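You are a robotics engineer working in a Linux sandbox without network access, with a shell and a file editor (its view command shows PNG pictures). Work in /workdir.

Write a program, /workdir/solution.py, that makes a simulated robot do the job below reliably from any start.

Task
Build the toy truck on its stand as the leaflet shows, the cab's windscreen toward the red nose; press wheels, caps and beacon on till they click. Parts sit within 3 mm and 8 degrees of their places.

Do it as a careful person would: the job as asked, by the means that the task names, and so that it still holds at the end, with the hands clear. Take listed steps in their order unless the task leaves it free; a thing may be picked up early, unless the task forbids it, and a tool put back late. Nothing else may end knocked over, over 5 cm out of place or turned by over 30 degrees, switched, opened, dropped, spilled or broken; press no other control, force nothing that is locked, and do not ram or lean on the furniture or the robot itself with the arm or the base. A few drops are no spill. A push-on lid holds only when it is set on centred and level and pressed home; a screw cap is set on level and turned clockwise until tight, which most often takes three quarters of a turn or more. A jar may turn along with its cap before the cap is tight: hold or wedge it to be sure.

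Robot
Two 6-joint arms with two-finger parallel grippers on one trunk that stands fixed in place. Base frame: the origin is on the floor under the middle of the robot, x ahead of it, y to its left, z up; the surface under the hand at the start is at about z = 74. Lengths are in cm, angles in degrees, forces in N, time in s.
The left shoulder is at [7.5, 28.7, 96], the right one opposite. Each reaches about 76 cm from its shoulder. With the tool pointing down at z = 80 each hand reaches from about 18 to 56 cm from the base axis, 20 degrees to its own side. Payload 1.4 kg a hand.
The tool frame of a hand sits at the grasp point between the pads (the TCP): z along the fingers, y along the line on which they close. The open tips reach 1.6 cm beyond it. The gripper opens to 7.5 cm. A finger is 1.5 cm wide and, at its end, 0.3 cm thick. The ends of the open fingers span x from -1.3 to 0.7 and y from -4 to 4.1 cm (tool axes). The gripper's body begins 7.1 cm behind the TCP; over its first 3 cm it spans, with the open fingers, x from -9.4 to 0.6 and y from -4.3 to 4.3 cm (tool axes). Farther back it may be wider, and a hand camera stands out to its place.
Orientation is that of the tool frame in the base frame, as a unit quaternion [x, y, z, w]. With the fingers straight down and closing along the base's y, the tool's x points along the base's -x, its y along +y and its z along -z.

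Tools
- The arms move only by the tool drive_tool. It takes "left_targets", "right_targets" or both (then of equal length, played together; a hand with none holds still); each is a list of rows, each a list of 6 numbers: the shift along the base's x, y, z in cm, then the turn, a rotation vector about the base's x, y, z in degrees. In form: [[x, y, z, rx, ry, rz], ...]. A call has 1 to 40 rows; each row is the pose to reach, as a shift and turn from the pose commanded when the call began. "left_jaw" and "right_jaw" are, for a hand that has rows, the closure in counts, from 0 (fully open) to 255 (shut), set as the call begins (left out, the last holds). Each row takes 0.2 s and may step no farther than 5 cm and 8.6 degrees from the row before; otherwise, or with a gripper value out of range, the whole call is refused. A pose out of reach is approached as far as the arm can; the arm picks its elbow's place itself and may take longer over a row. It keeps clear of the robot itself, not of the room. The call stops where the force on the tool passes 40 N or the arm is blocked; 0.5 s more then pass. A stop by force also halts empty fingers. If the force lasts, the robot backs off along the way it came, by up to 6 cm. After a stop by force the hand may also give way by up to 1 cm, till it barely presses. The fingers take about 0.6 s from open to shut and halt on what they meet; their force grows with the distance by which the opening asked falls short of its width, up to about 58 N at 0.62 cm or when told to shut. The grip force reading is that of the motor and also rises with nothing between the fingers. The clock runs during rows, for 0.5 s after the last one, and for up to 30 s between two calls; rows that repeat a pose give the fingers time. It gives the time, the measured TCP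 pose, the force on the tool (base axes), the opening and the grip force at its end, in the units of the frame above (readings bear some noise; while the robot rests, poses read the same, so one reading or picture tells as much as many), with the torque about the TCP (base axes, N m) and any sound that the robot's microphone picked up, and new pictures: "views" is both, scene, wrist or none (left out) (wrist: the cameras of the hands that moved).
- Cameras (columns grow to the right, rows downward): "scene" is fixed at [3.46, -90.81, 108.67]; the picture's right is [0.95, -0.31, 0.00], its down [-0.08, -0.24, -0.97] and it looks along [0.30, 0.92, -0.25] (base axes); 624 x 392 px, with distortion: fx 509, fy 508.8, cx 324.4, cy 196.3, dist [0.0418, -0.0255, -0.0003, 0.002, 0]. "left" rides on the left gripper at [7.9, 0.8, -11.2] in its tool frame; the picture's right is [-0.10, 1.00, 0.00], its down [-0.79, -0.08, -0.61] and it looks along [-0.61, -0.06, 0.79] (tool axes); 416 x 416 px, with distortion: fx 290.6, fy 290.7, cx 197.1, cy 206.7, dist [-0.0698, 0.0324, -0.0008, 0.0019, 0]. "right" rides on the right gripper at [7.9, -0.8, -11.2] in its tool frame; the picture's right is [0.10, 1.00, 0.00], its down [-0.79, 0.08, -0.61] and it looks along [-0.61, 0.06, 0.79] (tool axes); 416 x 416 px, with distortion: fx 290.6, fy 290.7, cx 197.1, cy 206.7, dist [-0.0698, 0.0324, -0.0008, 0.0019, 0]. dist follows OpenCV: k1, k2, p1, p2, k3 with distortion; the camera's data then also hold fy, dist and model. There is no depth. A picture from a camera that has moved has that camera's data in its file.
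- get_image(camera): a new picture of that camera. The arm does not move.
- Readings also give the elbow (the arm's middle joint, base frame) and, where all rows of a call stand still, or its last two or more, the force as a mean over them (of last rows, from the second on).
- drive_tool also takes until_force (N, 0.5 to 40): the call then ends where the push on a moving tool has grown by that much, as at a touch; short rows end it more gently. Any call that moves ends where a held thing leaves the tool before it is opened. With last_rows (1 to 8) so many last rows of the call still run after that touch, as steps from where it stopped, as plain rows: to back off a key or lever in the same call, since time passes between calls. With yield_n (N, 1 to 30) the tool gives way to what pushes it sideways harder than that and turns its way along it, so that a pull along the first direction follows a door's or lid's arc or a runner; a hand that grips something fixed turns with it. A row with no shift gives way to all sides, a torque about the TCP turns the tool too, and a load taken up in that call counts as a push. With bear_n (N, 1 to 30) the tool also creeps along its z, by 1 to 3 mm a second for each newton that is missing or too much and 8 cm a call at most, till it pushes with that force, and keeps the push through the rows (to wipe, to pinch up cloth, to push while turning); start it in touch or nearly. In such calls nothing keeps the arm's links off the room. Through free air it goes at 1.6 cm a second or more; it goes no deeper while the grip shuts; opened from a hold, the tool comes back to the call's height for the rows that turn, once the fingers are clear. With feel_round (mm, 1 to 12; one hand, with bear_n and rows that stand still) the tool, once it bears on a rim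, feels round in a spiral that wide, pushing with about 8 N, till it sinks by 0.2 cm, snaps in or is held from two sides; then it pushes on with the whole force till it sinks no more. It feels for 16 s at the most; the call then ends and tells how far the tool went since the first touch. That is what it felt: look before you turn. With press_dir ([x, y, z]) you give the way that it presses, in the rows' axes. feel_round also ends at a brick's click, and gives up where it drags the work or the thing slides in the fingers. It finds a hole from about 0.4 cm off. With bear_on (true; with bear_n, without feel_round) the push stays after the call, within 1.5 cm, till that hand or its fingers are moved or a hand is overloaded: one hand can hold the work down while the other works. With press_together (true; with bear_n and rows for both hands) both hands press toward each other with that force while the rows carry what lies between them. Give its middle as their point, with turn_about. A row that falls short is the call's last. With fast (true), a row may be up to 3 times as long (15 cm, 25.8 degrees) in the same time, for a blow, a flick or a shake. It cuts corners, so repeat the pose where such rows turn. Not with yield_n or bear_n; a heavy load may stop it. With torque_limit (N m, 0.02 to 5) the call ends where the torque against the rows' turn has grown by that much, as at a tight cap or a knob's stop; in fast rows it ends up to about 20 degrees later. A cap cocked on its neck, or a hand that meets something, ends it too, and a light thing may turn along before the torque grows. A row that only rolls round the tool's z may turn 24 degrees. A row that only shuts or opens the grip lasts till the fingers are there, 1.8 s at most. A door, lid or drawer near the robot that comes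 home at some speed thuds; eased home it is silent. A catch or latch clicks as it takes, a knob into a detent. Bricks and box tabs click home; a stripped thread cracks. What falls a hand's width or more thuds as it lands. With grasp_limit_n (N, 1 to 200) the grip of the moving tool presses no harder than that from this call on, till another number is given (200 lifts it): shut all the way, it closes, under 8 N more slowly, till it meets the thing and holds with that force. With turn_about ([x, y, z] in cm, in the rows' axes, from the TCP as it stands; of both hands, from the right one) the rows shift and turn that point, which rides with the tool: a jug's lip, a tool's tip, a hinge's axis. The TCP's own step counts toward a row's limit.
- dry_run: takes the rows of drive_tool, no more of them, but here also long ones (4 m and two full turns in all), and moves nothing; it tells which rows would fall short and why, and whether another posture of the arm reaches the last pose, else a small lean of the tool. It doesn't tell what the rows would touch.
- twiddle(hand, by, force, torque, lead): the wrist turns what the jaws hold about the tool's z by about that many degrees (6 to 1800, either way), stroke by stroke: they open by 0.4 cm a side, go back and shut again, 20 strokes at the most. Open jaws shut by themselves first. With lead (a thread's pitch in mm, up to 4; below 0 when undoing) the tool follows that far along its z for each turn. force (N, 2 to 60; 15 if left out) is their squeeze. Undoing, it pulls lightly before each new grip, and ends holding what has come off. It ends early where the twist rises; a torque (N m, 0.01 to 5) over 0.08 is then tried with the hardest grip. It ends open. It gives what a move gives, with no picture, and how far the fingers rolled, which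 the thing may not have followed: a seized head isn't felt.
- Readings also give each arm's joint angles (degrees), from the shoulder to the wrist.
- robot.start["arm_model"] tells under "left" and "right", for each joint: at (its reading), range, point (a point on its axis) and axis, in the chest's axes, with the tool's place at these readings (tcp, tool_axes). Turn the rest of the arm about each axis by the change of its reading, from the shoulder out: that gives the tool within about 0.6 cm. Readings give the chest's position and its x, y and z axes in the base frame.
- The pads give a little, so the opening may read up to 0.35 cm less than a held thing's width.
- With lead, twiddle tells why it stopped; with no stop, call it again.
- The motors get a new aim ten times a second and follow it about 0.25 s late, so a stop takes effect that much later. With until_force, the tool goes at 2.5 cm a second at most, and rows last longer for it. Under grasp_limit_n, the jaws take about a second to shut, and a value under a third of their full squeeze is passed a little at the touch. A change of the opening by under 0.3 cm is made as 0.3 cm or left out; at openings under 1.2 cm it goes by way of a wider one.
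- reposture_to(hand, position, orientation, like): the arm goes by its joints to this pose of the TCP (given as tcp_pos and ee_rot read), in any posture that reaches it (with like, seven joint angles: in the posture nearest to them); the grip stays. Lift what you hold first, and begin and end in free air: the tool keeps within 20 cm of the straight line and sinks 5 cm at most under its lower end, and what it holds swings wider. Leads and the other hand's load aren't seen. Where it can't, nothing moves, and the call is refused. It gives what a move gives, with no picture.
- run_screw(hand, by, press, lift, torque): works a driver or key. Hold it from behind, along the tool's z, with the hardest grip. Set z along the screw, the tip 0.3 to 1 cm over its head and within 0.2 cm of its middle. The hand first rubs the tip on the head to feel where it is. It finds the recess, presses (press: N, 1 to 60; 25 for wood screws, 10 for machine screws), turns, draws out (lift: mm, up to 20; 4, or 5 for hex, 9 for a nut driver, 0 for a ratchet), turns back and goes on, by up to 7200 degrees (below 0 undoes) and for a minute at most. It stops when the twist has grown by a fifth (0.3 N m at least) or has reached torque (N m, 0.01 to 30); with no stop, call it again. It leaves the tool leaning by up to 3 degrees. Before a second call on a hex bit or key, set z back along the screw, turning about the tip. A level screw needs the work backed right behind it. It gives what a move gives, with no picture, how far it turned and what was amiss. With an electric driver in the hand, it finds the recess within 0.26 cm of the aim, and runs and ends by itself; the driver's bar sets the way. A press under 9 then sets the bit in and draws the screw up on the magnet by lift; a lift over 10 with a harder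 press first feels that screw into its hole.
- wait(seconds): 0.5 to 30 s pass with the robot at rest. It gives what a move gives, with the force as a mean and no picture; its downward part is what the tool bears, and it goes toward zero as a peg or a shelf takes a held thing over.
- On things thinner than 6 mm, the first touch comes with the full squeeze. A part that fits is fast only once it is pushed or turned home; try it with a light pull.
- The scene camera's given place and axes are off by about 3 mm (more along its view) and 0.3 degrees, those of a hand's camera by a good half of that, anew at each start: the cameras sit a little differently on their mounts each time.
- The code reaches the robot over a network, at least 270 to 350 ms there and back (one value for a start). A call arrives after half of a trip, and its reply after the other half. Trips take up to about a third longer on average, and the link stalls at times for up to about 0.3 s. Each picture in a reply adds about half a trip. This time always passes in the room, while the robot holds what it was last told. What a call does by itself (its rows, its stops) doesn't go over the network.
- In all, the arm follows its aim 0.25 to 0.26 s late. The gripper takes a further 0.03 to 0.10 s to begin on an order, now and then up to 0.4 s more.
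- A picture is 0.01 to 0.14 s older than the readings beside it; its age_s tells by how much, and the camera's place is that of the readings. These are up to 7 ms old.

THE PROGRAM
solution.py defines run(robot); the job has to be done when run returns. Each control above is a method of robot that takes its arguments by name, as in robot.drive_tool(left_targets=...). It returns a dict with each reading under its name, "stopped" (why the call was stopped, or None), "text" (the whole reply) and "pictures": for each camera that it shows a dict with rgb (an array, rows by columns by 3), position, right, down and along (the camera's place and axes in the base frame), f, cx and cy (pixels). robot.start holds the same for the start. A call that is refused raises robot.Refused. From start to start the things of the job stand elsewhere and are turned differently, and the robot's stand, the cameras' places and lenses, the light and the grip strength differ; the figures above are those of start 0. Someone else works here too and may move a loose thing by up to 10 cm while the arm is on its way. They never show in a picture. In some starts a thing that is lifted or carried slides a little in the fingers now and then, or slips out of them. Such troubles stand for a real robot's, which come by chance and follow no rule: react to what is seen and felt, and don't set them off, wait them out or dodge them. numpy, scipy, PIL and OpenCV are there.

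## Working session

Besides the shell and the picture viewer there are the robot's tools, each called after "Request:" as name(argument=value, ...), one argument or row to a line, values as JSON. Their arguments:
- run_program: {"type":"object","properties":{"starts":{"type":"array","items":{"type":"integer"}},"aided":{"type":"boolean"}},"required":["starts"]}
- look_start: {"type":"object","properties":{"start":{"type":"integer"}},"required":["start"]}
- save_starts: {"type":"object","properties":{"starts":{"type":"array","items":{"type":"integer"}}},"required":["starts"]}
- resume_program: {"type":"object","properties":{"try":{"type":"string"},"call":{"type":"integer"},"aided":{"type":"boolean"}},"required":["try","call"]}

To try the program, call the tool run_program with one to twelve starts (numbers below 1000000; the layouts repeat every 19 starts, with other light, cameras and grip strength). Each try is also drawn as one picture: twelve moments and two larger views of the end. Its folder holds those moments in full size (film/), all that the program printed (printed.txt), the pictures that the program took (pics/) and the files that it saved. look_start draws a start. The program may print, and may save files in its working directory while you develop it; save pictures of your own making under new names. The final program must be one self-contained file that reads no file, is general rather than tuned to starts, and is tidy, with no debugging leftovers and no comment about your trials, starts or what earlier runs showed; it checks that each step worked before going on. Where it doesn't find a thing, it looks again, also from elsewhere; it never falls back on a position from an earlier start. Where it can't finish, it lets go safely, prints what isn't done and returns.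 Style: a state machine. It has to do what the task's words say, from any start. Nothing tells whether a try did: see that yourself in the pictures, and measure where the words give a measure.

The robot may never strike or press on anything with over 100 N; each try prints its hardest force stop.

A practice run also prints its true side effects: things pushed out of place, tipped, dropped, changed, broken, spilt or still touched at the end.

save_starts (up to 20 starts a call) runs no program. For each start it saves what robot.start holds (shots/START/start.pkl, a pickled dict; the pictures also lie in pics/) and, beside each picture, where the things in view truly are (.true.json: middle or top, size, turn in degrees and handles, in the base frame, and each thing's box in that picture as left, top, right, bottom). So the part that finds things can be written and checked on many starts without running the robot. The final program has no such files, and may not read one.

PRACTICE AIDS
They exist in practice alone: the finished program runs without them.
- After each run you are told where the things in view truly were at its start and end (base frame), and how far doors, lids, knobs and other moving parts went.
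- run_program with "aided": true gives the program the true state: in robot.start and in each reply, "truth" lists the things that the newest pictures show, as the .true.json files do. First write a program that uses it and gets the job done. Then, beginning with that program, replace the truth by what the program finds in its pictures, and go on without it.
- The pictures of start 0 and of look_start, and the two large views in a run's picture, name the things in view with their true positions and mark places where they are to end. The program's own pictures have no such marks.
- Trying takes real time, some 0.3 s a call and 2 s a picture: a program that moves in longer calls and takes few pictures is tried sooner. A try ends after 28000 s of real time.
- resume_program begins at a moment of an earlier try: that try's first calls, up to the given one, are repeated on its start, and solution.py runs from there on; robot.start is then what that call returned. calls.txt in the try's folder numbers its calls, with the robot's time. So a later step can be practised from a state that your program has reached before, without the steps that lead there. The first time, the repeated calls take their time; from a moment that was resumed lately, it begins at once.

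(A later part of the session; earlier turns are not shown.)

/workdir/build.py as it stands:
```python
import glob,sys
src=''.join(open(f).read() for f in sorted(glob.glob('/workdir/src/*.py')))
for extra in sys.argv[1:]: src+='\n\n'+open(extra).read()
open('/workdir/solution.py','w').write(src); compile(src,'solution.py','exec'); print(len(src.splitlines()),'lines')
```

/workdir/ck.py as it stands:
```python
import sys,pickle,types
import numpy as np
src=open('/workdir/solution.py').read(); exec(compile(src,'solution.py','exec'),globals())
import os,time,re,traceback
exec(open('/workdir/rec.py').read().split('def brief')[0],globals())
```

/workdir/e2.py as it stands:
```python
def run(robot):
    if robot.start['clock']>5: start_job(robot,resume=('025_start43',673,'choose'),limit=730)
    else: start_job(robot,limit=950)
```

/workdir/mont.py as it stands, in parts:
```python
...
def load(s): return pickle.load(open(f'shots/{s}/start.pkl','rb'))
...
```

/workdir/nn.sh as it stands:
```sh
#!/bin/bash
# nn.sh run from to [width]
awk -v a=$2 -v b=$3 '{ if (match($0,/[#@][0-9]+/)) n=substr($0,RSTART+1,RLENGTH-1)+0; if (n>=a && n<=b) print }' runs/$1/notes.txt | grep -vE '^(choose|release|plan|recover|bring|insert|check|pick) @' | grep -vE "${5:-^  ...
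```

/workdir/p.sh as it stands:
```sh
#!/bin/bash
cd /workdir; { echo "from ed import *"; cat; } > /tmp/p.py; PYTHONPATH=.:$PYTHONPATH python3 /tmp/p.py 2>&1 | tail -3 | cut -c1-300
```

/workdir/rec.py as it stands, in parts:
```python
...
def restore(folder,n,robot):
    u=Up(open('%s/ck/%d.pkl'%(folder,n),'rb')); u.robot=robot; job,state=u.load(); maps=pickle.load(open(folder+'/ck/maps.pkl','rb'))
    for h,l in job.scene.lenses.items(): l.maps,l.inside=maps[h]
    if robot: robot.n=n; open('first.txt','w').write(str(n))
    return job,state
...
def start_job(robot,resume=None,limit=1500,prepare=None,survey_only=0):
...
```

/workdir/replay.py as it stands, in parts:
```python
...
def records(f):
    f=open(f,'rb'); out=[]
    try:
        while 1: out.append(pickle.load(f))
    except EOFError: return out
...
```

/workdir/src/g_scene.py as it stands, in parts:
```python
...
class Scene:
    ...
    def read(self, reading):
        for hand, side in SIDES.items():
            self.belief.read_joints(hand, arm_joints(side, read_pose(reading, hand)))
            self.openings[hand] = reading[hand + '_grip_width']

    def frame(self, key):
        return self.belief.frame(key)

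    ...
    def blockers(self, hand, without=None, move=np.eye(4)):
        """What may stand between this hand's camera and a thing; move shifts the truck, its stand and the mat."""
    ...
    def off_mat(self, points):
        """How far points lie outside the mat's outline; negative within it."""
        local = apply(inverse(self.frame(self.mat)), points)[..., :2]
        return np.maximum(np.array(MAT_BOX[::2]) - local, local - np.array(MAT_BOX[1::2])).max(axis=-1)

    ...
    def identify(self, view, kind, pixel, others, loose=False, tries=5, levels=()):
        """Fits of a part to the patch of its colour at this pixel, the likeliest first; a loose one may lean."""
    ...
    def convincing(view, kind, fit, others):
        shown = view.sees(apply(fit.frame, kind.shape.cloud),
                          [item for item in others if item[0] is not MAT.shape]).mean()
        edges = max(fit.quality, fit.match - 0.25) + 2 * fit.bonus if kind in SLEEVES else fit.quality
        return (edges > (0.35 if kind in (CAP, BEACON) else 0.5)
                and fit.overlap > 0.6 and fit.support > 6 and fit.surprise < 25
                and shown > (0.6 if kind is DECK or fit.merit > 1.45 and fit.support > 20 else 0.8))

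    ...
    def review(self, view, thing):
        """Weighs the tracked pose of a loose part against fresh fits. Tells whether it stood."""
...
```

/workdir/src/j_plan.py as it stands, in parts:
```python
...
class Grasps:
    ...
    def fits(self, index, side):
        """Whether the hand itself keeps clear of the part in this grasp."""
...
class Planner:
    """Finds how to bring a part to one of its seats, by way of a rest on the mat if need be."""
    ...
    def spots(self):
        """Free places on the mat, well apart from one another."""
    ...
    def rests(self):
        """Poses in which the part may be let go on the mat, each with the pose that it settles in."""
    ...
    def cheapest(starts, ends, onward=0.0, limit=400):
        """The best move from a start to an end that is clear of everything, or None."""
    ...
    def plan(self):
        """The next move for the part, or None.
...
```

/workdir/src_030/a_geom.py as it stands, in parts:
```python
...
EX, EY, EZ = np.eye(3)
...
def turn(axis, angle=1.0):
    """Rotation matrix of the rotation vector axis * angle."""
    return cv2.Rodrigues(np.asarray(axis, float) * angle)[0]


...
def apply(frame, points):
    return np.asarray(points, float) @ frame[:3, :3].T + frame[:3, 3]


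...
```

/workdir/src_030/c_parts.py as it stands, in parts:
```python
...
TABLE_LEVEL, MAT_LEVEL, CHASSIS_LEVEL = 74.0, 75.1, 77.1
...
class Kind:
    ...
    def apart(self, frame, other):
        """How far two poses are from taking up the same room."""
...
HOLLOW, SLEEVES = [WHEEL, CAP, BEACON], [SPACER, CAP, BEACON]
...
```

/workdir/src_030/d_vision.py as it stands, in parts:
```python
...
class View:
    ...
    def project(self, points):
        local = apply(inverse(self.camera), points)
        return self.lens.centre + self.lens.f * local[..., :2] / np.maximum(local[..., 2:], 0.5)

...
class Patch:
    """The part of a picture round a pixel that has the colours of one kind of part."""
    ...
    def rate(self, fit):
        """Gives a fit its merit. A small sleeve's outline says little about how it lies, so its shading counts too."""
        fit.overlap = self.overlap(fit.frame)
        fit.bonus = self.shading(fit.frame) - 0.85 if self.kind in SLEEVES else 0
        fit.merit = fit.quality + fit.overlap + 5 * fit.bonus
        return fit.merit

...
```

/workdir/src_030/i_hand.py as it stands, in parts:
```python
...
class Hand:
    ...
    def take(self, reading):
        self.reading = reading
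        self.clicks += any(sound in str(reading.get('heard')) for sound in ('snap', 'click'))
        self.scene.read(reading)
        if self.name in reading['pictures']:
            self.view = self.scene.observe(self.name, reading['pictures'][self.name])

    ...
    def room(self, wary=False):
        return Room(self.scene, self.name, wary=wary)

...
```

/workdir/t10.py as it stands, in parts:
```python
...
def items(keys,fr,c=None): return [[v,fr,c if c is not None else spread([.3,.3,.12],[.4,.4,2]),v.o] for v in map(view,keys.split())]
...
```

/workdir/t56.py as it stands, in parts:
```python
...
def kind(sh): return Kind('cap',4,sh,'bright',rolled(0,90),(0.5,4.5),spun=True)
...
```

```bash
cd /workdir; export OMP_NUM_THREADS=1 OPENBLAS_NUM_THREADS=1; python3 show.py 030_start214 5 2.0 130,50,280,200 +494 +496 +497 +498 499 030_start212 +428 +430 +431 +432 428; ./nn.sh 030_start214 498 510 150 ZZZ | cut -c1-130 | head -14;  ./nn.sh 030_start212 432 442 150 ZZZ | cut -c1-130 | head -12; cat > bat.py <<'E'
exec(open('ck.py').read())
from replay import records
def dec(r): return dict(r,pictures={k:dict(p,rgb=cv2.imdecode(p['rgb'],1)) for k,p in r['pictures'].items()})
for d,n0,hn,ns in (('runs/030_start214',492,'left',(494,496,497,498)),('runs/030_start212',427,'right',(428,430,431,432))):
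  log=records(d+'/log.pkl'); job,st=restore(d,n0,None); sc=job.scene; t=job.thing
  print([x for x in log[0][2]['truth'] if 'batt' in x['name']][0]['centre'],[ (x['centre'],x['yaw'],x.get('tilt')) for x in log[ns[0]][2]['truth'] if 'batt' in x['name']],sc.frame(t)[:3,3],sc.frame(t)[:3,0],sc.frame(t)[:3,2])
  for n in ns:
    h=job.hands[hn]; h.take(dec(log[n][2])); v=h.view; f=v.fits[t]; others=sc.blockers(hn,t); px=v.project(apply(sc.frame(t),t.kind.anchor))
    print(n,'tracked',f.frame[:3,3],f.frame[:3,0],f.frame[:3,2],'%.2f'%Patch(v,t.kind,px,others).rate(f),f.taken)
    g=max(sc.identify(v,t.kind,px,others)+sc.identify(v,t.kind,px,others,loose=True,tries=2),key=lambda f:f.merit); print('    fresh',g.frame[:3,3],g.frame[:3,0],g.frame[:3,2],'%.2f'%g.merit,sc.convincing(v,t.kind,g,others),sc.review(v,t))
E
python3 bat.py | sed -E 's/ +/ /g'
```

```text
 #498 r dec:49,88/37/1 sta:63,89/21/1 cha:34,62/12/1 whe:73,94/32/1 spa:63,98/11/0 cap:45,93/26/0 cab:75,97/100/1 bat:42,77/16/1 b
 SETBACK @498 study: the battery is not to be seen clearly
search @499 battery right
 #500 r dec:40,69/45/1 sta:54,92/27/1 cha:36,63/22/1 mot:49,80/8/2 mot:57,90/7/0 whe:69,88/28/0 whe:74,87/6/1 spa:53,97/9/0 cap:44
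study @500 battery right
 #501 r cab:59,87/98/1 bat:58,87/21/3 bea:76,99/80/0
 move battery right w 2.6 cost 3.4 z [-0.01 0.01 -1.] [0. 0. -1.] from [45.2 -19.5 75.9] to [37.7 -14. 76.] rest
 #502 r bat:68,94/26/2 cab:67,93/94/3 bea:65,87/68/0
 #503 r bat:57,85/20/2 cab:58,91/32/1 bea:59,77/61/0
 I jaws #505 2.49 52.9 
 #506 r bat:53,89/9/1 cab:64,86/24/1 bea:53,74/55/0
 #507 r bat:68,91/14/0 cab:69,92/78/1 bea:60,86/63/0
put_down @507 battery right
 #508 r sta:67,88/5/0! bat:67,92/15/0 cab:64,87/10/1
 #432 r bat:36,82/16/7
 SETBACK @432 study: the battery is not to be seen clearly
search @433 battery right
 #434 r sta:62,89/10/0 cha:31,68/8/0 whe:47,63/9/0
study @434 battery right
 #435 r whe:48,62/13/1 bat:42,78/10/3
 #436 r dec:48,76/64/2 sta:49,94/30/1 cha:44,74/49/1 mot:22,52/7/0! mot:49,59/25/1 whe:64,90/35/2 whe:60,78/20/0 spa:46,92/6/0 spa
 #437 r whe:42,55/4/1! bat:50,84/20/5
 move battery right w 2.6 cost 0.9 z [-0.07 0.16 -0.99] [-0. 0.17 -0.99] from [47.8 -10.7 75.9] to [37.9 5.6 80.6] seat
 #439 r sta:68,98/50/1 cha:42,77/19/0 bat:61,85/25/2 whe:65,84/25/0 whe:50,90/6/0 spa:92,100/15/0
 #440 r sta:73,95/30/2 cha:20,64/2/0! bat:57,87/21/1 whe:88,97/15/0
 I jaws #442 2.48 56.9 
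[44.9, -19.2, 75.9] [([44.9, -19.2, 75.9], 36.0, 0)] [ 45.166 -19.512 75.982] [ 0.807 0.591 -0. ] [ 0.005 -0.006 1. ]Traceback (most recent call last):
  File "/workdir/bat.py", line 8, in <module>
    h=job.hands[hn]; h.take(dec(log[n][2])); v=h.view; f=v.fits[t]; others=sc.blockers(hn,t); px=v.project(apply(sc.frame(t),t.kind.anchor))
                                                         ^^^^^^
AttributeError: 'NoneType' object has no attribute 'fits'
```

View /workdir/v/a.png

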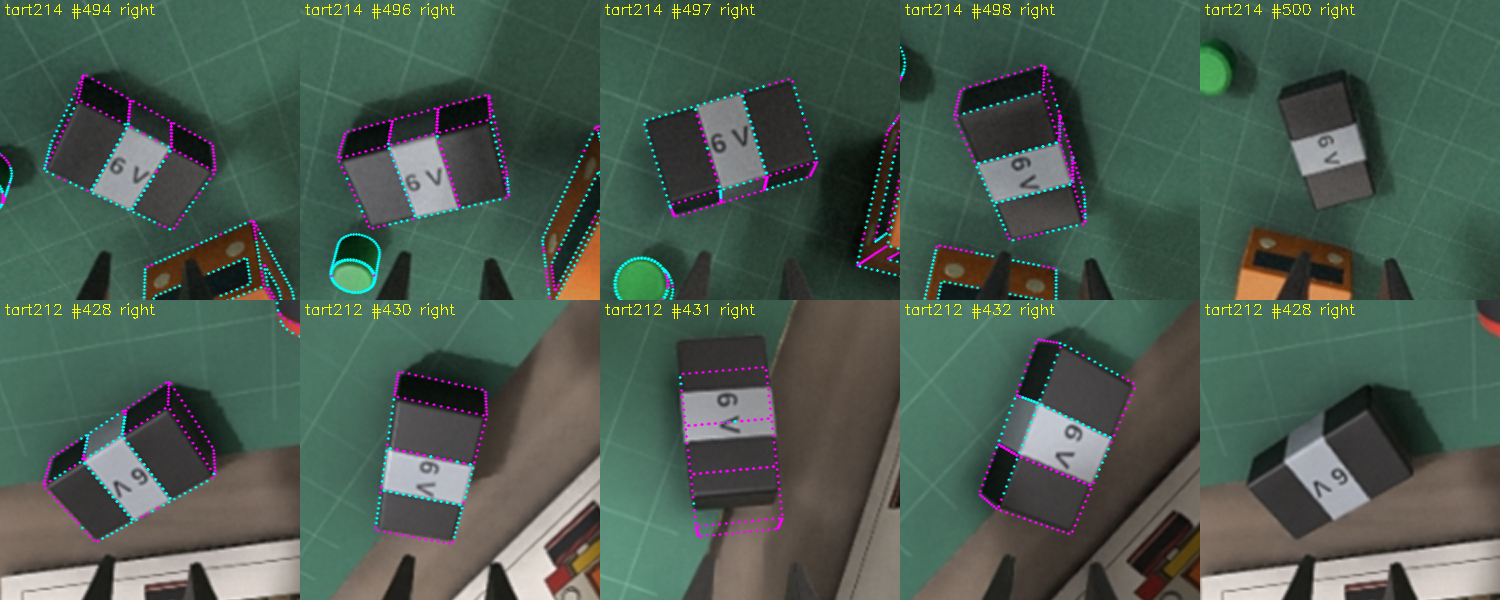

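```bash
cd /workdir; export OMP_NUM_THREADS=1 OPENBLAS_NUM_THREADS=1; sed -i "s/492,'left'/492,'right'/" bat.py; python3 bat.py | sed -E 's/ +/ /g'; grep -n "^BATTERY" -A2 src/c_parts.py; grep -n "    def apart" -A10 src/c_parts.py; grep -n "GOOD =" src/g_scene.py
```

```text
[44.9, -19.2, 75.9] [([44.9, -19.2, 75.9], 36.0, 0)] [ 45.166 -19.512 75.982] [ 0.807 0.591 -0. ] [ 0.005 -0.006 1. ]
494 tracked [ 45.164 -19.516 75.963] [ 0.807 0.591 -0.002] [ 0.006 -0.006 1. ] 1.29 True
 fresh [ 45.362 -19.657 75.567] [ 0.809 0.588 -0.017] [ 0.029 -0.011 1. ] 1.46 True False
496 tracked [ 45.147 -19.557 75.899] [ 0.809 0.587 -0.019] [ 0.04 -0.022 0.999] 1.22 True
 fresh [ 45.222 -19.808 75.5 ] [0.803 0.596 0.022] [-0.006 -0.029 1. ] 1.34 True False
497 tracked [ 45.129 -19.512 75.94 ] [0.803 0.595 0.015] [-0.006 -0.017 1. ] 1.41 True
 fresh [ 45.079 -19.392 75.57 ] [ 0.799 0.6 -0.032] [0.018 0.029 0.999] 1.62 True False
498 tracked [ 45.134 -19.517 75.958] [ 0.802 0.597 -0.031] [0.026 0.017 1. ] 1.24 True
 fresh [ 45.445 -19.422 75.49 ] [0.801 0.599 0.011] [ 0.016 -0.041 0.999] 1.51 True False
[47.9, -11.1, 75.9] [([47.9, -11.1, 75.9], -66.0, 0)] [ 47.818 -10.657 75.985] [-0.416 0.909 0.01 ] [-0.01 -0.016 1. ]
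428 tracked [ 47.859 -10.654 75.944] [-0.417 0.909 0.014] [-0.006 -0.019 1. ] 1.27 True
 fresh [ 48.138 -10.759 75.474] [-0.413 0.911 0.005] [-0.003 -0.007 1. ] 1.62 True False
430 tracked [ 47.865 -10.712 75.848] [-0.416 0.909 0.026] [ 0.01 -0.024 1. ] 1.44 True
 fresh [ 48.003 -10.921 75.5 ] [-0.426 0.905 0.002] [-0.012 -0.008 1. ] 1.41 True True
431 tracked [ 47.835 -10.628 75.973] [-0.416 0.909 0.012] [ 0.001 -0.013 1. ] 1.54 True
 fresh [ 47.811 -10.55 75.716] [-0.414 0.91 -0.03 ] [-0.016 0.026 1. ] 1.64 True True
432 tracked [ 47.855 -10.631 75.977] [-0.415 0.91 0.011] [ 0.002 -0.011 1. ] 1.22 True
 fresh [ 48.245 -10.442 75.217] [-0.411 0.912 -0.005] [-0.047 -0.016 0.999] 1.39 True False
163:BATTERY = Kind('battery', 1, battery_shape(), 'bright', rolled(0, 90), (1.5, 9), period=180)
164-LOOSE_KINDS = [DECK, MOTOR, WHEEL, CAB, SPACER, BEACON, CAP, BATTERY]
165-HOLLOW, SLEEVES = [WHEEL, CAP, BEACON], [SPACER, CAP, BEACON]
132:    def apart(self, frame, other):
133-        """How far two poses are from taking up the same room."""
134-        if self.spun:
135-            return (np.linalg.norm(frame[:3, 3] - other[:3, 3])
136-                    + self.shape.radius * np.linalg.norm(np.cross(frame[:3, 2], other[:3, 2])))
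137-        twists = [twist_between(frame @ flat_pose(0, 0, 0, angle * DEG), other) for angle in range(0, 360, self.period)]
138-        return min(np.linalg.norm(twist[:3]) + self.shape.radius * np.linalg.norm(twist[3:]) / 2 for twist in twists)
139-
140-
141-def rolled(*degrees):
142-    return [turn(EX, angle * DEG) for angle in degrees]
49:    GOOD = 0.4
```

```bash
cd /workdir; export OMP_NUM_THREADS=1 OPENBLAS_NUM_THREADS=1; ./p.sh <<'E'
sub('g_scene','''        if tracked and tracked.taken and (not fresh or thing.kind.apart(fresh.frame, tracked.frame) < 0.35
                                          or Patch''','''        if tracked and tracked.taken and (not fresh or self.alike(kind, fresh.frame, tracked.frame)
                                          or Patch''')
sub('g_scene','''    def review(self, view, thing):''','''    def alike(self, kind, frame, other):
        """Whether two poses agree, but for how far the first has sunk into what the part lies on."""
        level = MAT_LEVEL if self.off_mat(frame[:3, 3]) < 0 else TABLE_LEVEL
        sunk = level + min(height for _, height, _ in kind.rests) - frame[2, 3]
        return kind.apart(frame, other) < 0.35 + 1.2 * np.clip(sunk, 0, 0.5)

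    def review(self, view, thing):''')
E
python3 build.py; python3 bat.py | sed -E 's/ +/ /g' | grep fresh; python3 lint.py | head -3; cat > e3.py <<'E'
def run(robot):
    n=int(open('/workdir/resume.txt').read())
    start_job(robot,resume=('030_start209',n,'study'),limit=n+62)
E
echo 440 > resume.txt; python3 build.py rec.py e3.py; ls runs/030_start209/ck | tr '\n' ' ' | grep -oE "\b4[4-7][0-9]\.pkl" | tr '\n' ' '
```

```text
3285 lines
 fresh [ 45.362 -19.657 75.567] [ 0.809 0.588 -0.017] [ 0.029 -0.011 1. ] 1.46 True True
 fresh [ 45.232 -19.812 75.5 ] [0.803 0.596 0.022] [-0.006 -0.029 1. ] 1.34 True True
 fresh [ 45.091 -19.405 75.569] [ 0.799 0.6 -0.032] [0.018 0.029 0.999] 1.62 True True
 fresh [ 45.456 -19.431 75.489] [0.801 0.599 0.013] [ 0.015 -0.042 0.999] 1.51 True True
 fresh [ 48.138 -10.759 75.474] [-0.413 0.911 0.005] [-0.003 -0.007 1. ] 1.62 True True
 fresh [ 47.99 -10.925 75.497] [-0.426 0.905 0.002] [-0.012 -0.008 1. ] 1.41 True True
 fresh [ 47.797 -10.556 75.714] [-0.414 0.91 -0.03 ] [-0.016 0.026 1. ] 1.64 True True
 fresh [ 48.234 -10.447 75.217] [-0.411 0.912 -0.005] [-0.047 -0.016 0.999] 1.39 True True
stored, never read ['_']
long [] over120 0
comments ['except Exception as setback:  # a computation that fails is met like a step that fails']
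3406 lines
440.pkl 441.pkl 447.pkl 448.pkl 450.pkl 456.pkl 457.pkl 465.pkl 466.pkl 468.pkl 470.pkl 476.pkl 477.pkl 479.pkl 
```

Request:
resume_program(
  try="030_start209",
  call=440,
  aided=true,
)

```text
start 209: the program ran to its end; ended at 1578 s after 62 calls; force stops 0; side effects: truck cap1 is still touched; picture: runs/031_start209/film.png
truly, at the start (base frame, cm): drive motor middle [36.8, 27.0, 76.7], turned -163.0 degrees; drive motor middle [45.0, 12.2, 76.7], turned 100.0 degrees; drive motor middle [55.2, 33.3, 75.6], turned 73.0 degrees; drive motor middle [50.2, 14.5, 76.7], turned -85.0 degrees; spacer middle [23.7, -21.1, 76.2], turned 123.0 degrees; spacer middle [41.7, -39.2, 75.1], turned 164.0 degrees; spacer middle [42.7, -28.6, 76.2], turned -95.0 degrees; truck deck middle [29.0, -3.5, 76.6], turned -91.0 degrees; truck cab middle [48.2, -35.5, 77.3], turned 166.0 degrees; battery pack middle [31.9, -18.9, 75.9], turned 12.0 degrees; bottle cap wheel middle [26.7, 21.5, 75.9], turned -105.0 degrees; bottle cap wheel middle [24.2, 11.0, 75.9], turned 102.0 degrees; bottle cap wheel middle [36.5, 34.7, 74.8], turned -60.0 degrees; bottle cap wheel middle [35.8, 16.0, 75.9], turned -90.0 degrees; post cap middle [55.7, -9.7, 74.9], turned 34.0 degrees; post cap middle [49.8, -19.4, 75.8], turned 110.0 degrees
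truly, at the end (base frame, cm): drive motor middle [39.7, 0.7, 78.2], turned -90.0 degrees; drive motor middle [46.3, -7.6, 78.2], turned 90.0 degrees; drive motor middle [39.8, -7.6, 78.2], turned 90.0 degrees; drive motor middle [46.3, 0.7, 78.2], turned -90.0 degrees; spacer middle [41.2, -11.8, 78.2], turned -162.0 degrees; spacer middle [44.9, -11.8, 78.2], turned -122.0 degrees; truck deck middle [43.0, -3.4, 79.9], turned -90.0 degrees; truck cab middle [48.2, -35.5, 77.3], turned 166.0 degrees; battery pack middle [31.9, -18.9, 75.9], turned 11.0 degrees; bottle cap wheel middle [38.2, 2.8, 78.2], turned 90.0 degrees; bottle cap wheel middle [47.8, -9.6, 78.2], turned -90.0 degrees; bottle cap wheel middle [38.3, -9.6, 78.2], turned 90.0 degrees; bottle cap wheel middle [47.8, 2.7, 78.2], turned 91.0 degrees; post cap middle [44.9, 5.0, 80.7], turned -3.0 degrees; post cap middle [41.1, -11.8, 80.5], turned 146.0 degrees; post cap middle [41.1, 5.0, 80.5], turned -105.0 degrees
Setback: the cap slipped out of the fingers.
^^^^^^^^^^^^^^^^^^^^^^^^^^^^
  File "solution.py", line 2058, in play
    self.take(self.robot.drive_tool(**arguments))
              ~~~~~~~~~~~~~~~~~~~~~^^^^^^^^^^^^^
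  File "solution.py", line 3303, in call
    if s.n>=s.limit or os.path.exists('/workdir/STOP'): raise Limit('dev limit')
                                                        ^^^^^^^^^^^^^^^^^^^^^^^^
<run_path>.Limit: dev limit

calls 502 real 259 cpu 31
```

```bash
cd /workdir; ./nn.sh 031_start209 440 502 150 ZZZ | sed -E 's/(sta|cha|dec|whe|spa|cab|bea|mot|bat):[^ ]* ?//g' | grep -E "move|SETB|jaws|study|sits|^ #44" | cut -c1-140; echo 465 > resume.txt; sed -i 's/n+62/n+22/' e3.py; python3 build.py rec.py e3.py
```

```text
study @440 cap right
 #441 r cap:35,81/24/1
 move cap right w 1.3 cost 4.3 z [0.06 0.77 -0.64] [0.12 0.32 -0.94] from [56. -9.9 75.] to [39.9 -26.5 75.8] rest
 #443 r cap:18,48/1/0! cap:40,69/23/3
 #444 r NOGRID cap:4,19/1/0!
 I jaws #446 1.1 58.0 
 #447 r NOGRID cap:18,40/5/5!
 #448 r cap:17,31/7/8!
 SETBACK @451 put_down: the cap slipped out of the fingers
study @452 cap right
 move cap right w 1.3 cost 1.3 z [-0.02 0.17 -0.99] [-0.08 0.15 -0.99] from [35.6 -37.6 75.8] to [41.4 4.6 80.7] seat
 I jaws #459 1.17 57.9 
 I sits cap #471 off [0. 0. -0.] ang 0.0 F [-0. 1. -1.] w 1.89 
study @472 cap right
 move cap right w 1.3 cost 8.6 z [0.25 -0.72 -0.65] [-0.22 0.6 -0.77] from [39.9 -26. 75.8] to [32.3 -31. 75.8] rest
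 I jaws #481 1.15 57.8 
study @487 cap right
 move cap left w 1.3 cost 3.6 z [0.29 -0.7 -0.65] [-0.19 -0.61 -0.77] from [32.2 -30.8 75.7] to [45.1 4.6 80.7] seat
 I jaws #493 1.15 57.8 
3406 lines
```

Request:
resume_program(
  try="030_start209",
  call=465,
  aided=true,
)

```text
start 209: the program ran to its end; ended at 1532 s after 22 calls; force stops 0; side effects: truck board is still touched; truck cap1 is still touched; picture: runs/032_start209/film.png
truly, at the start (base frame, cm): drive motor middle [36.8, 27.0, 76.7], turned -163.0 degrees; drive motor middle [45.0, 12.2, 76.7], turned 100.0 degrees; drive motor middle [55.2, 33.3, 75.6], turned 73.0 degrees; drive motor middle [50.2, 14.5, 76.7], turned -85.0 degrees; spacer middle [23.7, -21.1, 76.2], turned 123.0 degrees; spacer middle [41.7, -39.2, 75.1], turned 164.0 degrees; spacer middle [42.7, -28.6, 76.2], turned -95.0 degrees; truck deck middle [29.0, -3.5, 76.6], turned -91.0 degrees; truck cab middle [48.2, -35.5, 77.3], turned 166.0 degrees; battery pack middle [31.9, -18.9, 75.9], turned 12.0 degrees; bottle cap wheel middle [26.7, 21.5, 75.9], turned -105.0 degrees; bottle cap wheel middle [24.2, 11.0, 75.9], turned 102.0 degrees; bottle cap wheel middle [36.5, 34.7, 74.8], turned -60.0 degrees; bottle cap wheel middle [35.8, 16.0, 75.9], turned -90.0 degrees; post cap middle [55.7, -9.7, 74.9], turned 34.0 degrees; post cap middle [49.8, -19.4, 75.8], turned 110.0 degrees
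truly, at the end (base frame, cm): truck deck middle [43.0, -3.4, 79.9], turned -90.0 degrees; truck cab middle [48.2, -35.5, 77.3], turned 166.0 degrees; battery pack middle [31.9, -18.9, 75.9], turned 11.0 degrees; bottle cap wheel middle [47.8, -9.6, 78.2], turned -90.0 degrees; post cap middle [32.5, -29.2, 75.8], turned -145.0 degrees; post cap middle [44.9, -11.8, 80.5], turned -142.0 degrees; beacon middle [26.6, -39.9, 74.8], turned 0.0 degrees; toy truck board middle [38.5, -3.5, 75.5], turned -90.0 degrees; duster middle [54.9, -55.3, 75.7], its own corners [[49.4, -53.3, 74.3], [52.6, -62.1, 74.3], [65.3, -63.0, 74.3], [56.5, -40.2, 74.6]], 46% lying open; toy truck leaflet middle [66.4, -1.5, 87.3], turned -90.0 degrees; green plug middle [69.9, -49.6, 74.6], turned -180.0 degrees
Setback: the cap slipped out of the fingers.
^^^^^^^^^^^^^^^^^^^^^^^^^^^^
  File "solution.py", line 2058, in play
    self.take(self.robot.drive_tool(**arguments))
              ~~~~~~~~~~~~~~~~~~~~~^^^^^^^^^^^^^
  File "solution.py", line 3303, in call
    if s.n>=s.limit or os.path.exists('/workdir/STOP'): raise Limit('dev limit')
                                                        ^^^^^^^^^^^^^^^^^^^^^^^^
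<run_path>.Limit: dev limit

calls 487 real 66 cpu 16
```

```bash
cd /workdir; ./nn.sh 032_start209 465 502 150 ZZZ | sed -E 's/(sta|cha|dec|whe|spa|cab|bea|mot|bat):[^ ]* ?//g' | cut -c1-140; sed -n '/def put_down/,/def bring/p' src/k_job.py; sed -n '/def slipped_out/,/def watch_base/p' src/k_job.py; sed -n '/def set_down/,/def room/p' src/i_hand.py;  grep -n "^HALF_TURNS" -A1 src/*.py; sed -n '/^class Kind/,/def apart/p' src/c_parts.py; python3 - <<'E'
from replay import *
for d,a,b in (('031_start209',446,452),('032_start209',470,480)):
  log=records('runs/%s/log.pkl'%d); first=int(open('runs/%s/first.txt'%d).read())
  for n in range(a,b):
    nm,kw,r=log[n-first]; tr=r.get('truth') or []
    print(n,r['right_tcp_pos'],r['right_ft_force'],r['right_grip_width'],r['stopped'],r.get('heard'),[(x['centre'],x.get('tilt')) for x in tr if x['name']=='post cap' and x['centre'][2]<80 and abs(x['centre'][1]-r['right_tcp_pos'][1])<4])
E
```

```text
study @465 cap right
 #466 r cap:65,97/37/7
 #467 r cap:44,58/21/1
 #468 r cap:32,58/20/1!
 #469 r cap:37,70/26/1
 move cap right w 1.3 cost 9.9 z [0.58 0.5 -0.64] [-0.22 0.6 -0.77] from [56.2 -11.2 74.7] to [32.4 -29.5 75.8] rest
 #471 r cap:36,70/20/1
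 #472 r cap:21,58/7/0!
 I jaws #474 1.17 57.8 
 #475 r cap:30,83/6/0
 #476 r cap:28,76/8/0
 relocate #476 cap cap:48,84/14/0
put_down @476 cap right
 #477 drive_tool stop=stopped in row 24 (right hand): the held thing left the tool; the commanded pose is now the measured one
 #477 r cap:15,19/3/0! 
 SETBACK @478 put_down: the cap slipped out of the fingers
search @479 cap right
 #480 r cap:49,79/32/1 cap:45,85/29/0 
study @480 cap right
 #481 r cap:66,82/35/0
 move cap left w 1.3 cost 3.6 z [0.45 -0.62 -0.64] [-0.28 -0.58 -0.77] from [32.9 -29.5 75.7] to [45.2 4.6 80.7] seat
 #483 l cap:61,93/38/0 
 #484 l cap:53,92/32/0 
 I jaws #486 1.15 57.9 
 #487 l cap:36,76/10/3 
Traceback (most recent call last):
 File "solution.py", line 3399, in start_job
 job.run(getattr(job,state))
 ~~~~~~~^^^^^^^^^^^^^^^^^^^^
 File "solution.py", line 2691, in run
 state = state()
 File "solution.py", line 3364, in g
 try: r=f(self)
 ~^^^^^^
 File "solution.py", line 3041, in pick
 hand.rise(look=True)
 ~~~~~~~~~^^^^^^^^^^^
 File "solution.py", line 2196, in rise
 return self.drive([self.joints, *path[joint_room(path) > -2 * DEG]], **options)
 ~~~~~~~~~~^^^^^^^^^^^^^^^^^^^^^^^^^^^^^^^^^^^^^^^^^^^^^^^^^^^^^^^^^^^^^^
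 File "solution.py", line 2070, in drive
 return self.play(arm_chain(self.side, np.array(path))[2], *arguments, **options)
 ~~~~~~~~~^^^^^^^^^^^^^^^^^^^^^^^^^^^^^^^^^^^^^^^^^^^^^^^^^^^^^^^^^^^^^^^^
 File "solution.py", line 2058, in play
 self.take(self.robot.drive_tool(**arguments))
 ~~~~~~~~~~~~~~~~~~~~~^^^^^^^^^^^^^
 File "solution.py", line 3303, in call
 if s.n>=s.limit or os.path.exists('/workdir/STOP'): raise Limit('dev limit')
 ^^^^^^^^^^^^^^^^^^^^^^^^
<run_path>.Limit: dev limit

    def put_down(self):
        """Sets the part down on the mat, to take it again in a better way."""
        hand, target = self.hand, self.move.target
        self.allow_slip()
        hand.hover(self.aim(shifted(target, 2 * EZ)), look=True)
        self.watch_load()
        hand.take_slack(-EZ)
        hand.advance(self.aim(target), 0.5)
        self.let_go(None, spread(0.2, 10))
        return self.study if self.thing in self.scene.things and not self.move.seat else self.choose

    def bring(self):
    def slipped_out(self):
        return self.hand.opening < self.move.width - 0.45

    def watch_load(self):
        """Follows the held part in the last picture, in case it has slid in the fingers."""
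        hand = self.hand
        if self.slipped_out():
            raise Setback('the %s slipped out of the fingers' % self.thing)
        fit = hand.view.fits.get(self.thing)
        if fit and fit.expected > 8 and (fit.quality + fit.match < 1.3 or fit.surprise > 12):
            lever = carry(fit.frame[:3, 3] - apply(hand.tool, EZ))
            slide = lever @ spread([0.1, 0.01, 0.4], [1, 10, 1], axes_from(hand.tool[:3, 1], -EZ)) @ lever.T
            if self.scene.relocate(hand.view, self.thing, slide, self.first_sight):
                self.first_sight = hand.view

    def watch_base(self):
    def set_down(self):
        """Lowers the held thing onto what lies under it, and lets go."""
        height = Relief(self.room()).above(apply(self.scene.frame(self.load), self.load.shape.cloud)).min()
        self.advance(shifted(self.tool, -height * EZ), 0.7)
        self.scene.belief.hand_over(self.load, None)
        self.load = None
        self.jaws(min(self.opening + 0.8, OPEN))
        self.rise()

    def room(self, wary=False):
src/c_parts.py:166:HALF_TURNS = {kind: pose(rotation=turn(EZ if kind is CAB else EX, np.pi)) for kind in HOLLOW + [CAB, MOTOR]}
src/c_parts.py-167-WINDOWS = np.array([(2.0, across, 0.8, 1, 0, 0) for across in (-1.2, 0, 1.2)]
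class Kind:
    """A sort of part: its shape, the colour it is found by, the ways it can rest and the grip (N) it bears."""

    def __init__(self, name, count, shape, colour, rests, sizes=None, anchor=(0, 0, 0), spun=False, period=360,
                 grip=200):
        self.name, self.count, self.shape, self.colour, self.grip = name, count, shape, colour, grip
        self.colours = {solid.colours[0] for solid in shape.solids} - {'any'}
        self.sizes, self.anchor, self.spun, self.period = sizes, np.array(anchor, float), spun, period
        self.rests = []
        for rotation in rests:
            upright = spun and abs(rotation[2, 2]) > 0.99
            yaws = [0.0] if upright else np.arange(0, period, 20) * DEG
            self.rests.append((rotation, -(shape.corners @ rotation[2]).min(), yaws))

    def __repr__(self):
        return self.name

    def apart(self, frame, other):
446 [55.59, -10.56, 75.37] [0.6, -1.1, 3.1] 1.1 None None [([55.9, -9.9, 74.8], 164)]Traceback (most recent call last):
  File "<stdin>", line 6, in <module>
KeyError: 'right_tcp_pos'
```

```bash
cd /workdir; export OMP_NUM_THREADS=1 OPENBLAS_NUM_THREADS=1; ./p.sh <<'E'
sub('j_plan','''        self.hand, self.cost, self.place, self.risk = start.room.hand, cost, place, start.best[0, grasp]
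''','''        self.hand, self.cost, self.place = start.room.hand, cost, place
        self.risk = start.best[0, grasp] + start.grasps.costs[grasp] / 2
''')
sub('j_plan','REGRASP, RISKY = 1.5, 2.6','REGRASP, RISKY = 1.5, 2.8')
sub('j_plan','''    def rests(self):
        """Poses in which the part may be let go on the mat, each with the pose that it settles in."""
        result = []
        for spot in self.spots():
            for rest, height, yaws in self.kind.rests[:3]:
''','''    def rests(self, hole_up=False):
        """Poses in which the part may be let go on the mat, each with the pose that it settles in."""
        result, ways = [], self.kind.rests[:3]
        if hole_up:
            ways.append((turn(EX, np.pi), *ways[0][1:]))
        for spot in self.spots():
            for rest, height, yaws in ways:
''')
sub('j_plan','''        places = [(frames, self.LIFT) for frames, _, _ in self.rests()]
        return self.cheapest(starts''','''        places = [(frames, self.LIFT) for frames, _, _ in self.rests(hole_up=self.kind in HOLLOW)]
        return self.cheapest(starts''')
E
python3 build.py; python3 - <<'E'
exec(open('ck.py').read())
o=pickle.load(open('picks.pkl','rb'))
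todo=[(x[0],x[1]) for x in o if x[4]+x[5]/2>2.6]+[('032_start209',469),('031_start209',473)]
for d,n in todo:
    try: job,st=restore('runs/'+d,n,None)
    except Exception as e: print(d,n,e); continue
    old=job.move; T0=old.source@old.grasp; t=time.time(); m=Planner(job.scene,job.thing,job.seats,job.failures).plan(); T=m.source@m.grasp
    print(d,n,job.thing,'carries',job.thing.carries,'old z',T0[:3,2],'new z',T[:3,2],'y',T[:3,1],'risk %.1f cost %.1f'%(m.risk,m.cost),'to',m.target[:3,3],m.target[2,2].round(1),'%.1fs'%(time.time()-t))
E
```

```text
3288 lines
028_start67 345 spacer carries 1 old z [-0.    0.76 -0.65] new z [-0.    0.76 -0.65] y [-1. -0. -0.] risk 2.6 cost 3.0 to [44.76  0.24 80.92] -1.0 1.2s
028_start67 433 cap carries 0 old z [ 0.03  0.26 -0.97] new z [ 0.03  0.26 -0.97] y [-0.99  0.13  0.01] risk 2.8 cost 8.7 to [ 27.39 -23.36  75.82] 0.0 11.1s
028_start67 467 cap carries 1 old z [-0.27 -0.72 -0.65] new z [-0.27 -0.72 -0.65] y [ 0.94 -0.35 -0.  ] risk 2.6 cost 3.7 to [44.7   0.21 80.68] 1.0 1.5s
028_start69 477 cap carries 0 old z [-0. -0. -1.] new z [-0. -0. -1.] y [-0.08  1.   -0.  ] risk 4.3 cost 4.3 to [ 32.53 -26.07  75.88] 1.0 17.9s
028_start70 394 cap carries 1 old z [-0.26  0.73 -0.63] new z [-0.26  0.73 -0.63] y [-0.94 -0.34  0.  ] risk 2.7 cost 3.4 to [49.6  -1.77 80.72] 1.0 1.5s
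028_start70 447 cap carries 2 old z [-0.25  0.77 -0.59] new z [-0.25  0.77 -0.59] y [-0.95 -0.31  0.  ] risk 2.6 cost 3.3 to [49.61 -1.75 80.71] 1.0 1.6s
028_start72 347 spacer carries 1 old z [ 0.66 -0.39 -0.64] new z [ 0.66 -0.39 -0.64] y [ 0.51  0.86 -0.  ] risk 2.6 cost 3.0 to [49.97 -0.32 80.95] -1.0 3.8s
030_start200 314 spacer carries 1 old z [ 0.27  0.72 -0.64] new z [ 0.27  0.72 -0.64] y [-0.94  0.35  0.  ] risk 2.7 cost 3.0 to [ 40.93 -16.54  80.95] -1.0 5.5s
030_start200 426 cap carries 0 old z [ 0.03  0.26 -0.97] new z [ 0.03  0.26 -0.97] y [-0.99  0.13  0.  ] risk 2.7 cost 8.6 to [ 33.34 -29.3   75.82] 0.0 1.8s
030_start200 437 cap carries 1 old z [ 0.23  0.73 -0.64] new z [ 0.23  0.73 -0.64] y [-0.95  0.31 -0.  ] risk 2.7 cost 3.2 to [44.65  0.21 80.69] 1.0 1.5s
030_start209 378 spacer carries 2 old z [ 0.28  0.71 -0.64] new z [ 0.28  0.71 -0.64] y [-0.93  0.37  0.  ] risk 2.7 cost 3.2 to [45.27  4.58 80.95] -1.0 4.1s
030_start209 441 cap carries 0 old z [ 0.06  0.77 -0.64] new z [ 0.43 -0.3  -0.85] y [0.84 0.47 0.26] risk 2.5 cost 2.5 to [ 47.35 -23.48  75.88] -1.0 3.9s
030_start209 466 cap carries 0 old z [ 0.14  0.84 -0.52] new z [ 0.5  -0.23 -0.84] y [ 0.23  0.97 -0.12] risk 1.5 cost 1.5 to [ 32.35 -29.51  75.88] -1.0 3.4s
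030_start209 470 cap carries 0 old z [ 0.14  0.84 -0.52] new z [ 0.5  -0.23 -0.84] y [ 0.23  0.97 -0.12] risk 1.7 cost 1.6 to [ 32.35 -29.51  75.88] -1.0 4.0s
030_start213 435 cap carries 1 old z [ 0.27 -0.72 -0.64] new z [ 0.27 -0.72 -0.64] y [ 0.94  0.35 -0.  ] risk 2.7 cost 3.4 to [ 45.01 -17.04  80.73] 1.0 1.4s
030_start215 402 cap carries 1 old z [ 0.27  0.71 -0.65] new z [ 0.27  0.71 -0.65] y [-0.93  0.36  0.  ] risk 2.6 cost 3.2 to [51.16 14.69 80.7 ] 1.0 1.5s
030_start215 437 cap carries 0 old z [ 0.05  0.   -1.  ] new z [ 0.05  0.   -1.  ] y [-0.02  1.   -0.  ] risk 2.7 cost 8.0 to [ 42.08 -22.32  75.82] 0.0 1.3s
032_start209 469 cap carries 0 old z [ 0.58  0.5  -0.64] new z [ 0.43 -0.03 -0.9 ] y [ 0.07  1.   -0.  ] risk 1.5 cost 1.7 to [32.27  9.49 75.88] -1.0 8.0s
031_start209 473 [Errno 2] No such file or directory: 'runs/031_start209/ck/473.pkl'
```

```bash
cd /workdir; python3 build.py; python3 lint.py | head -2; cp -r src src_031; cp solution.py solution_031.py; python3 build.py rec.py e2.py
```

```text
3288 lines
stored, never read ['_']
long [] over120 0
3409 lines
```

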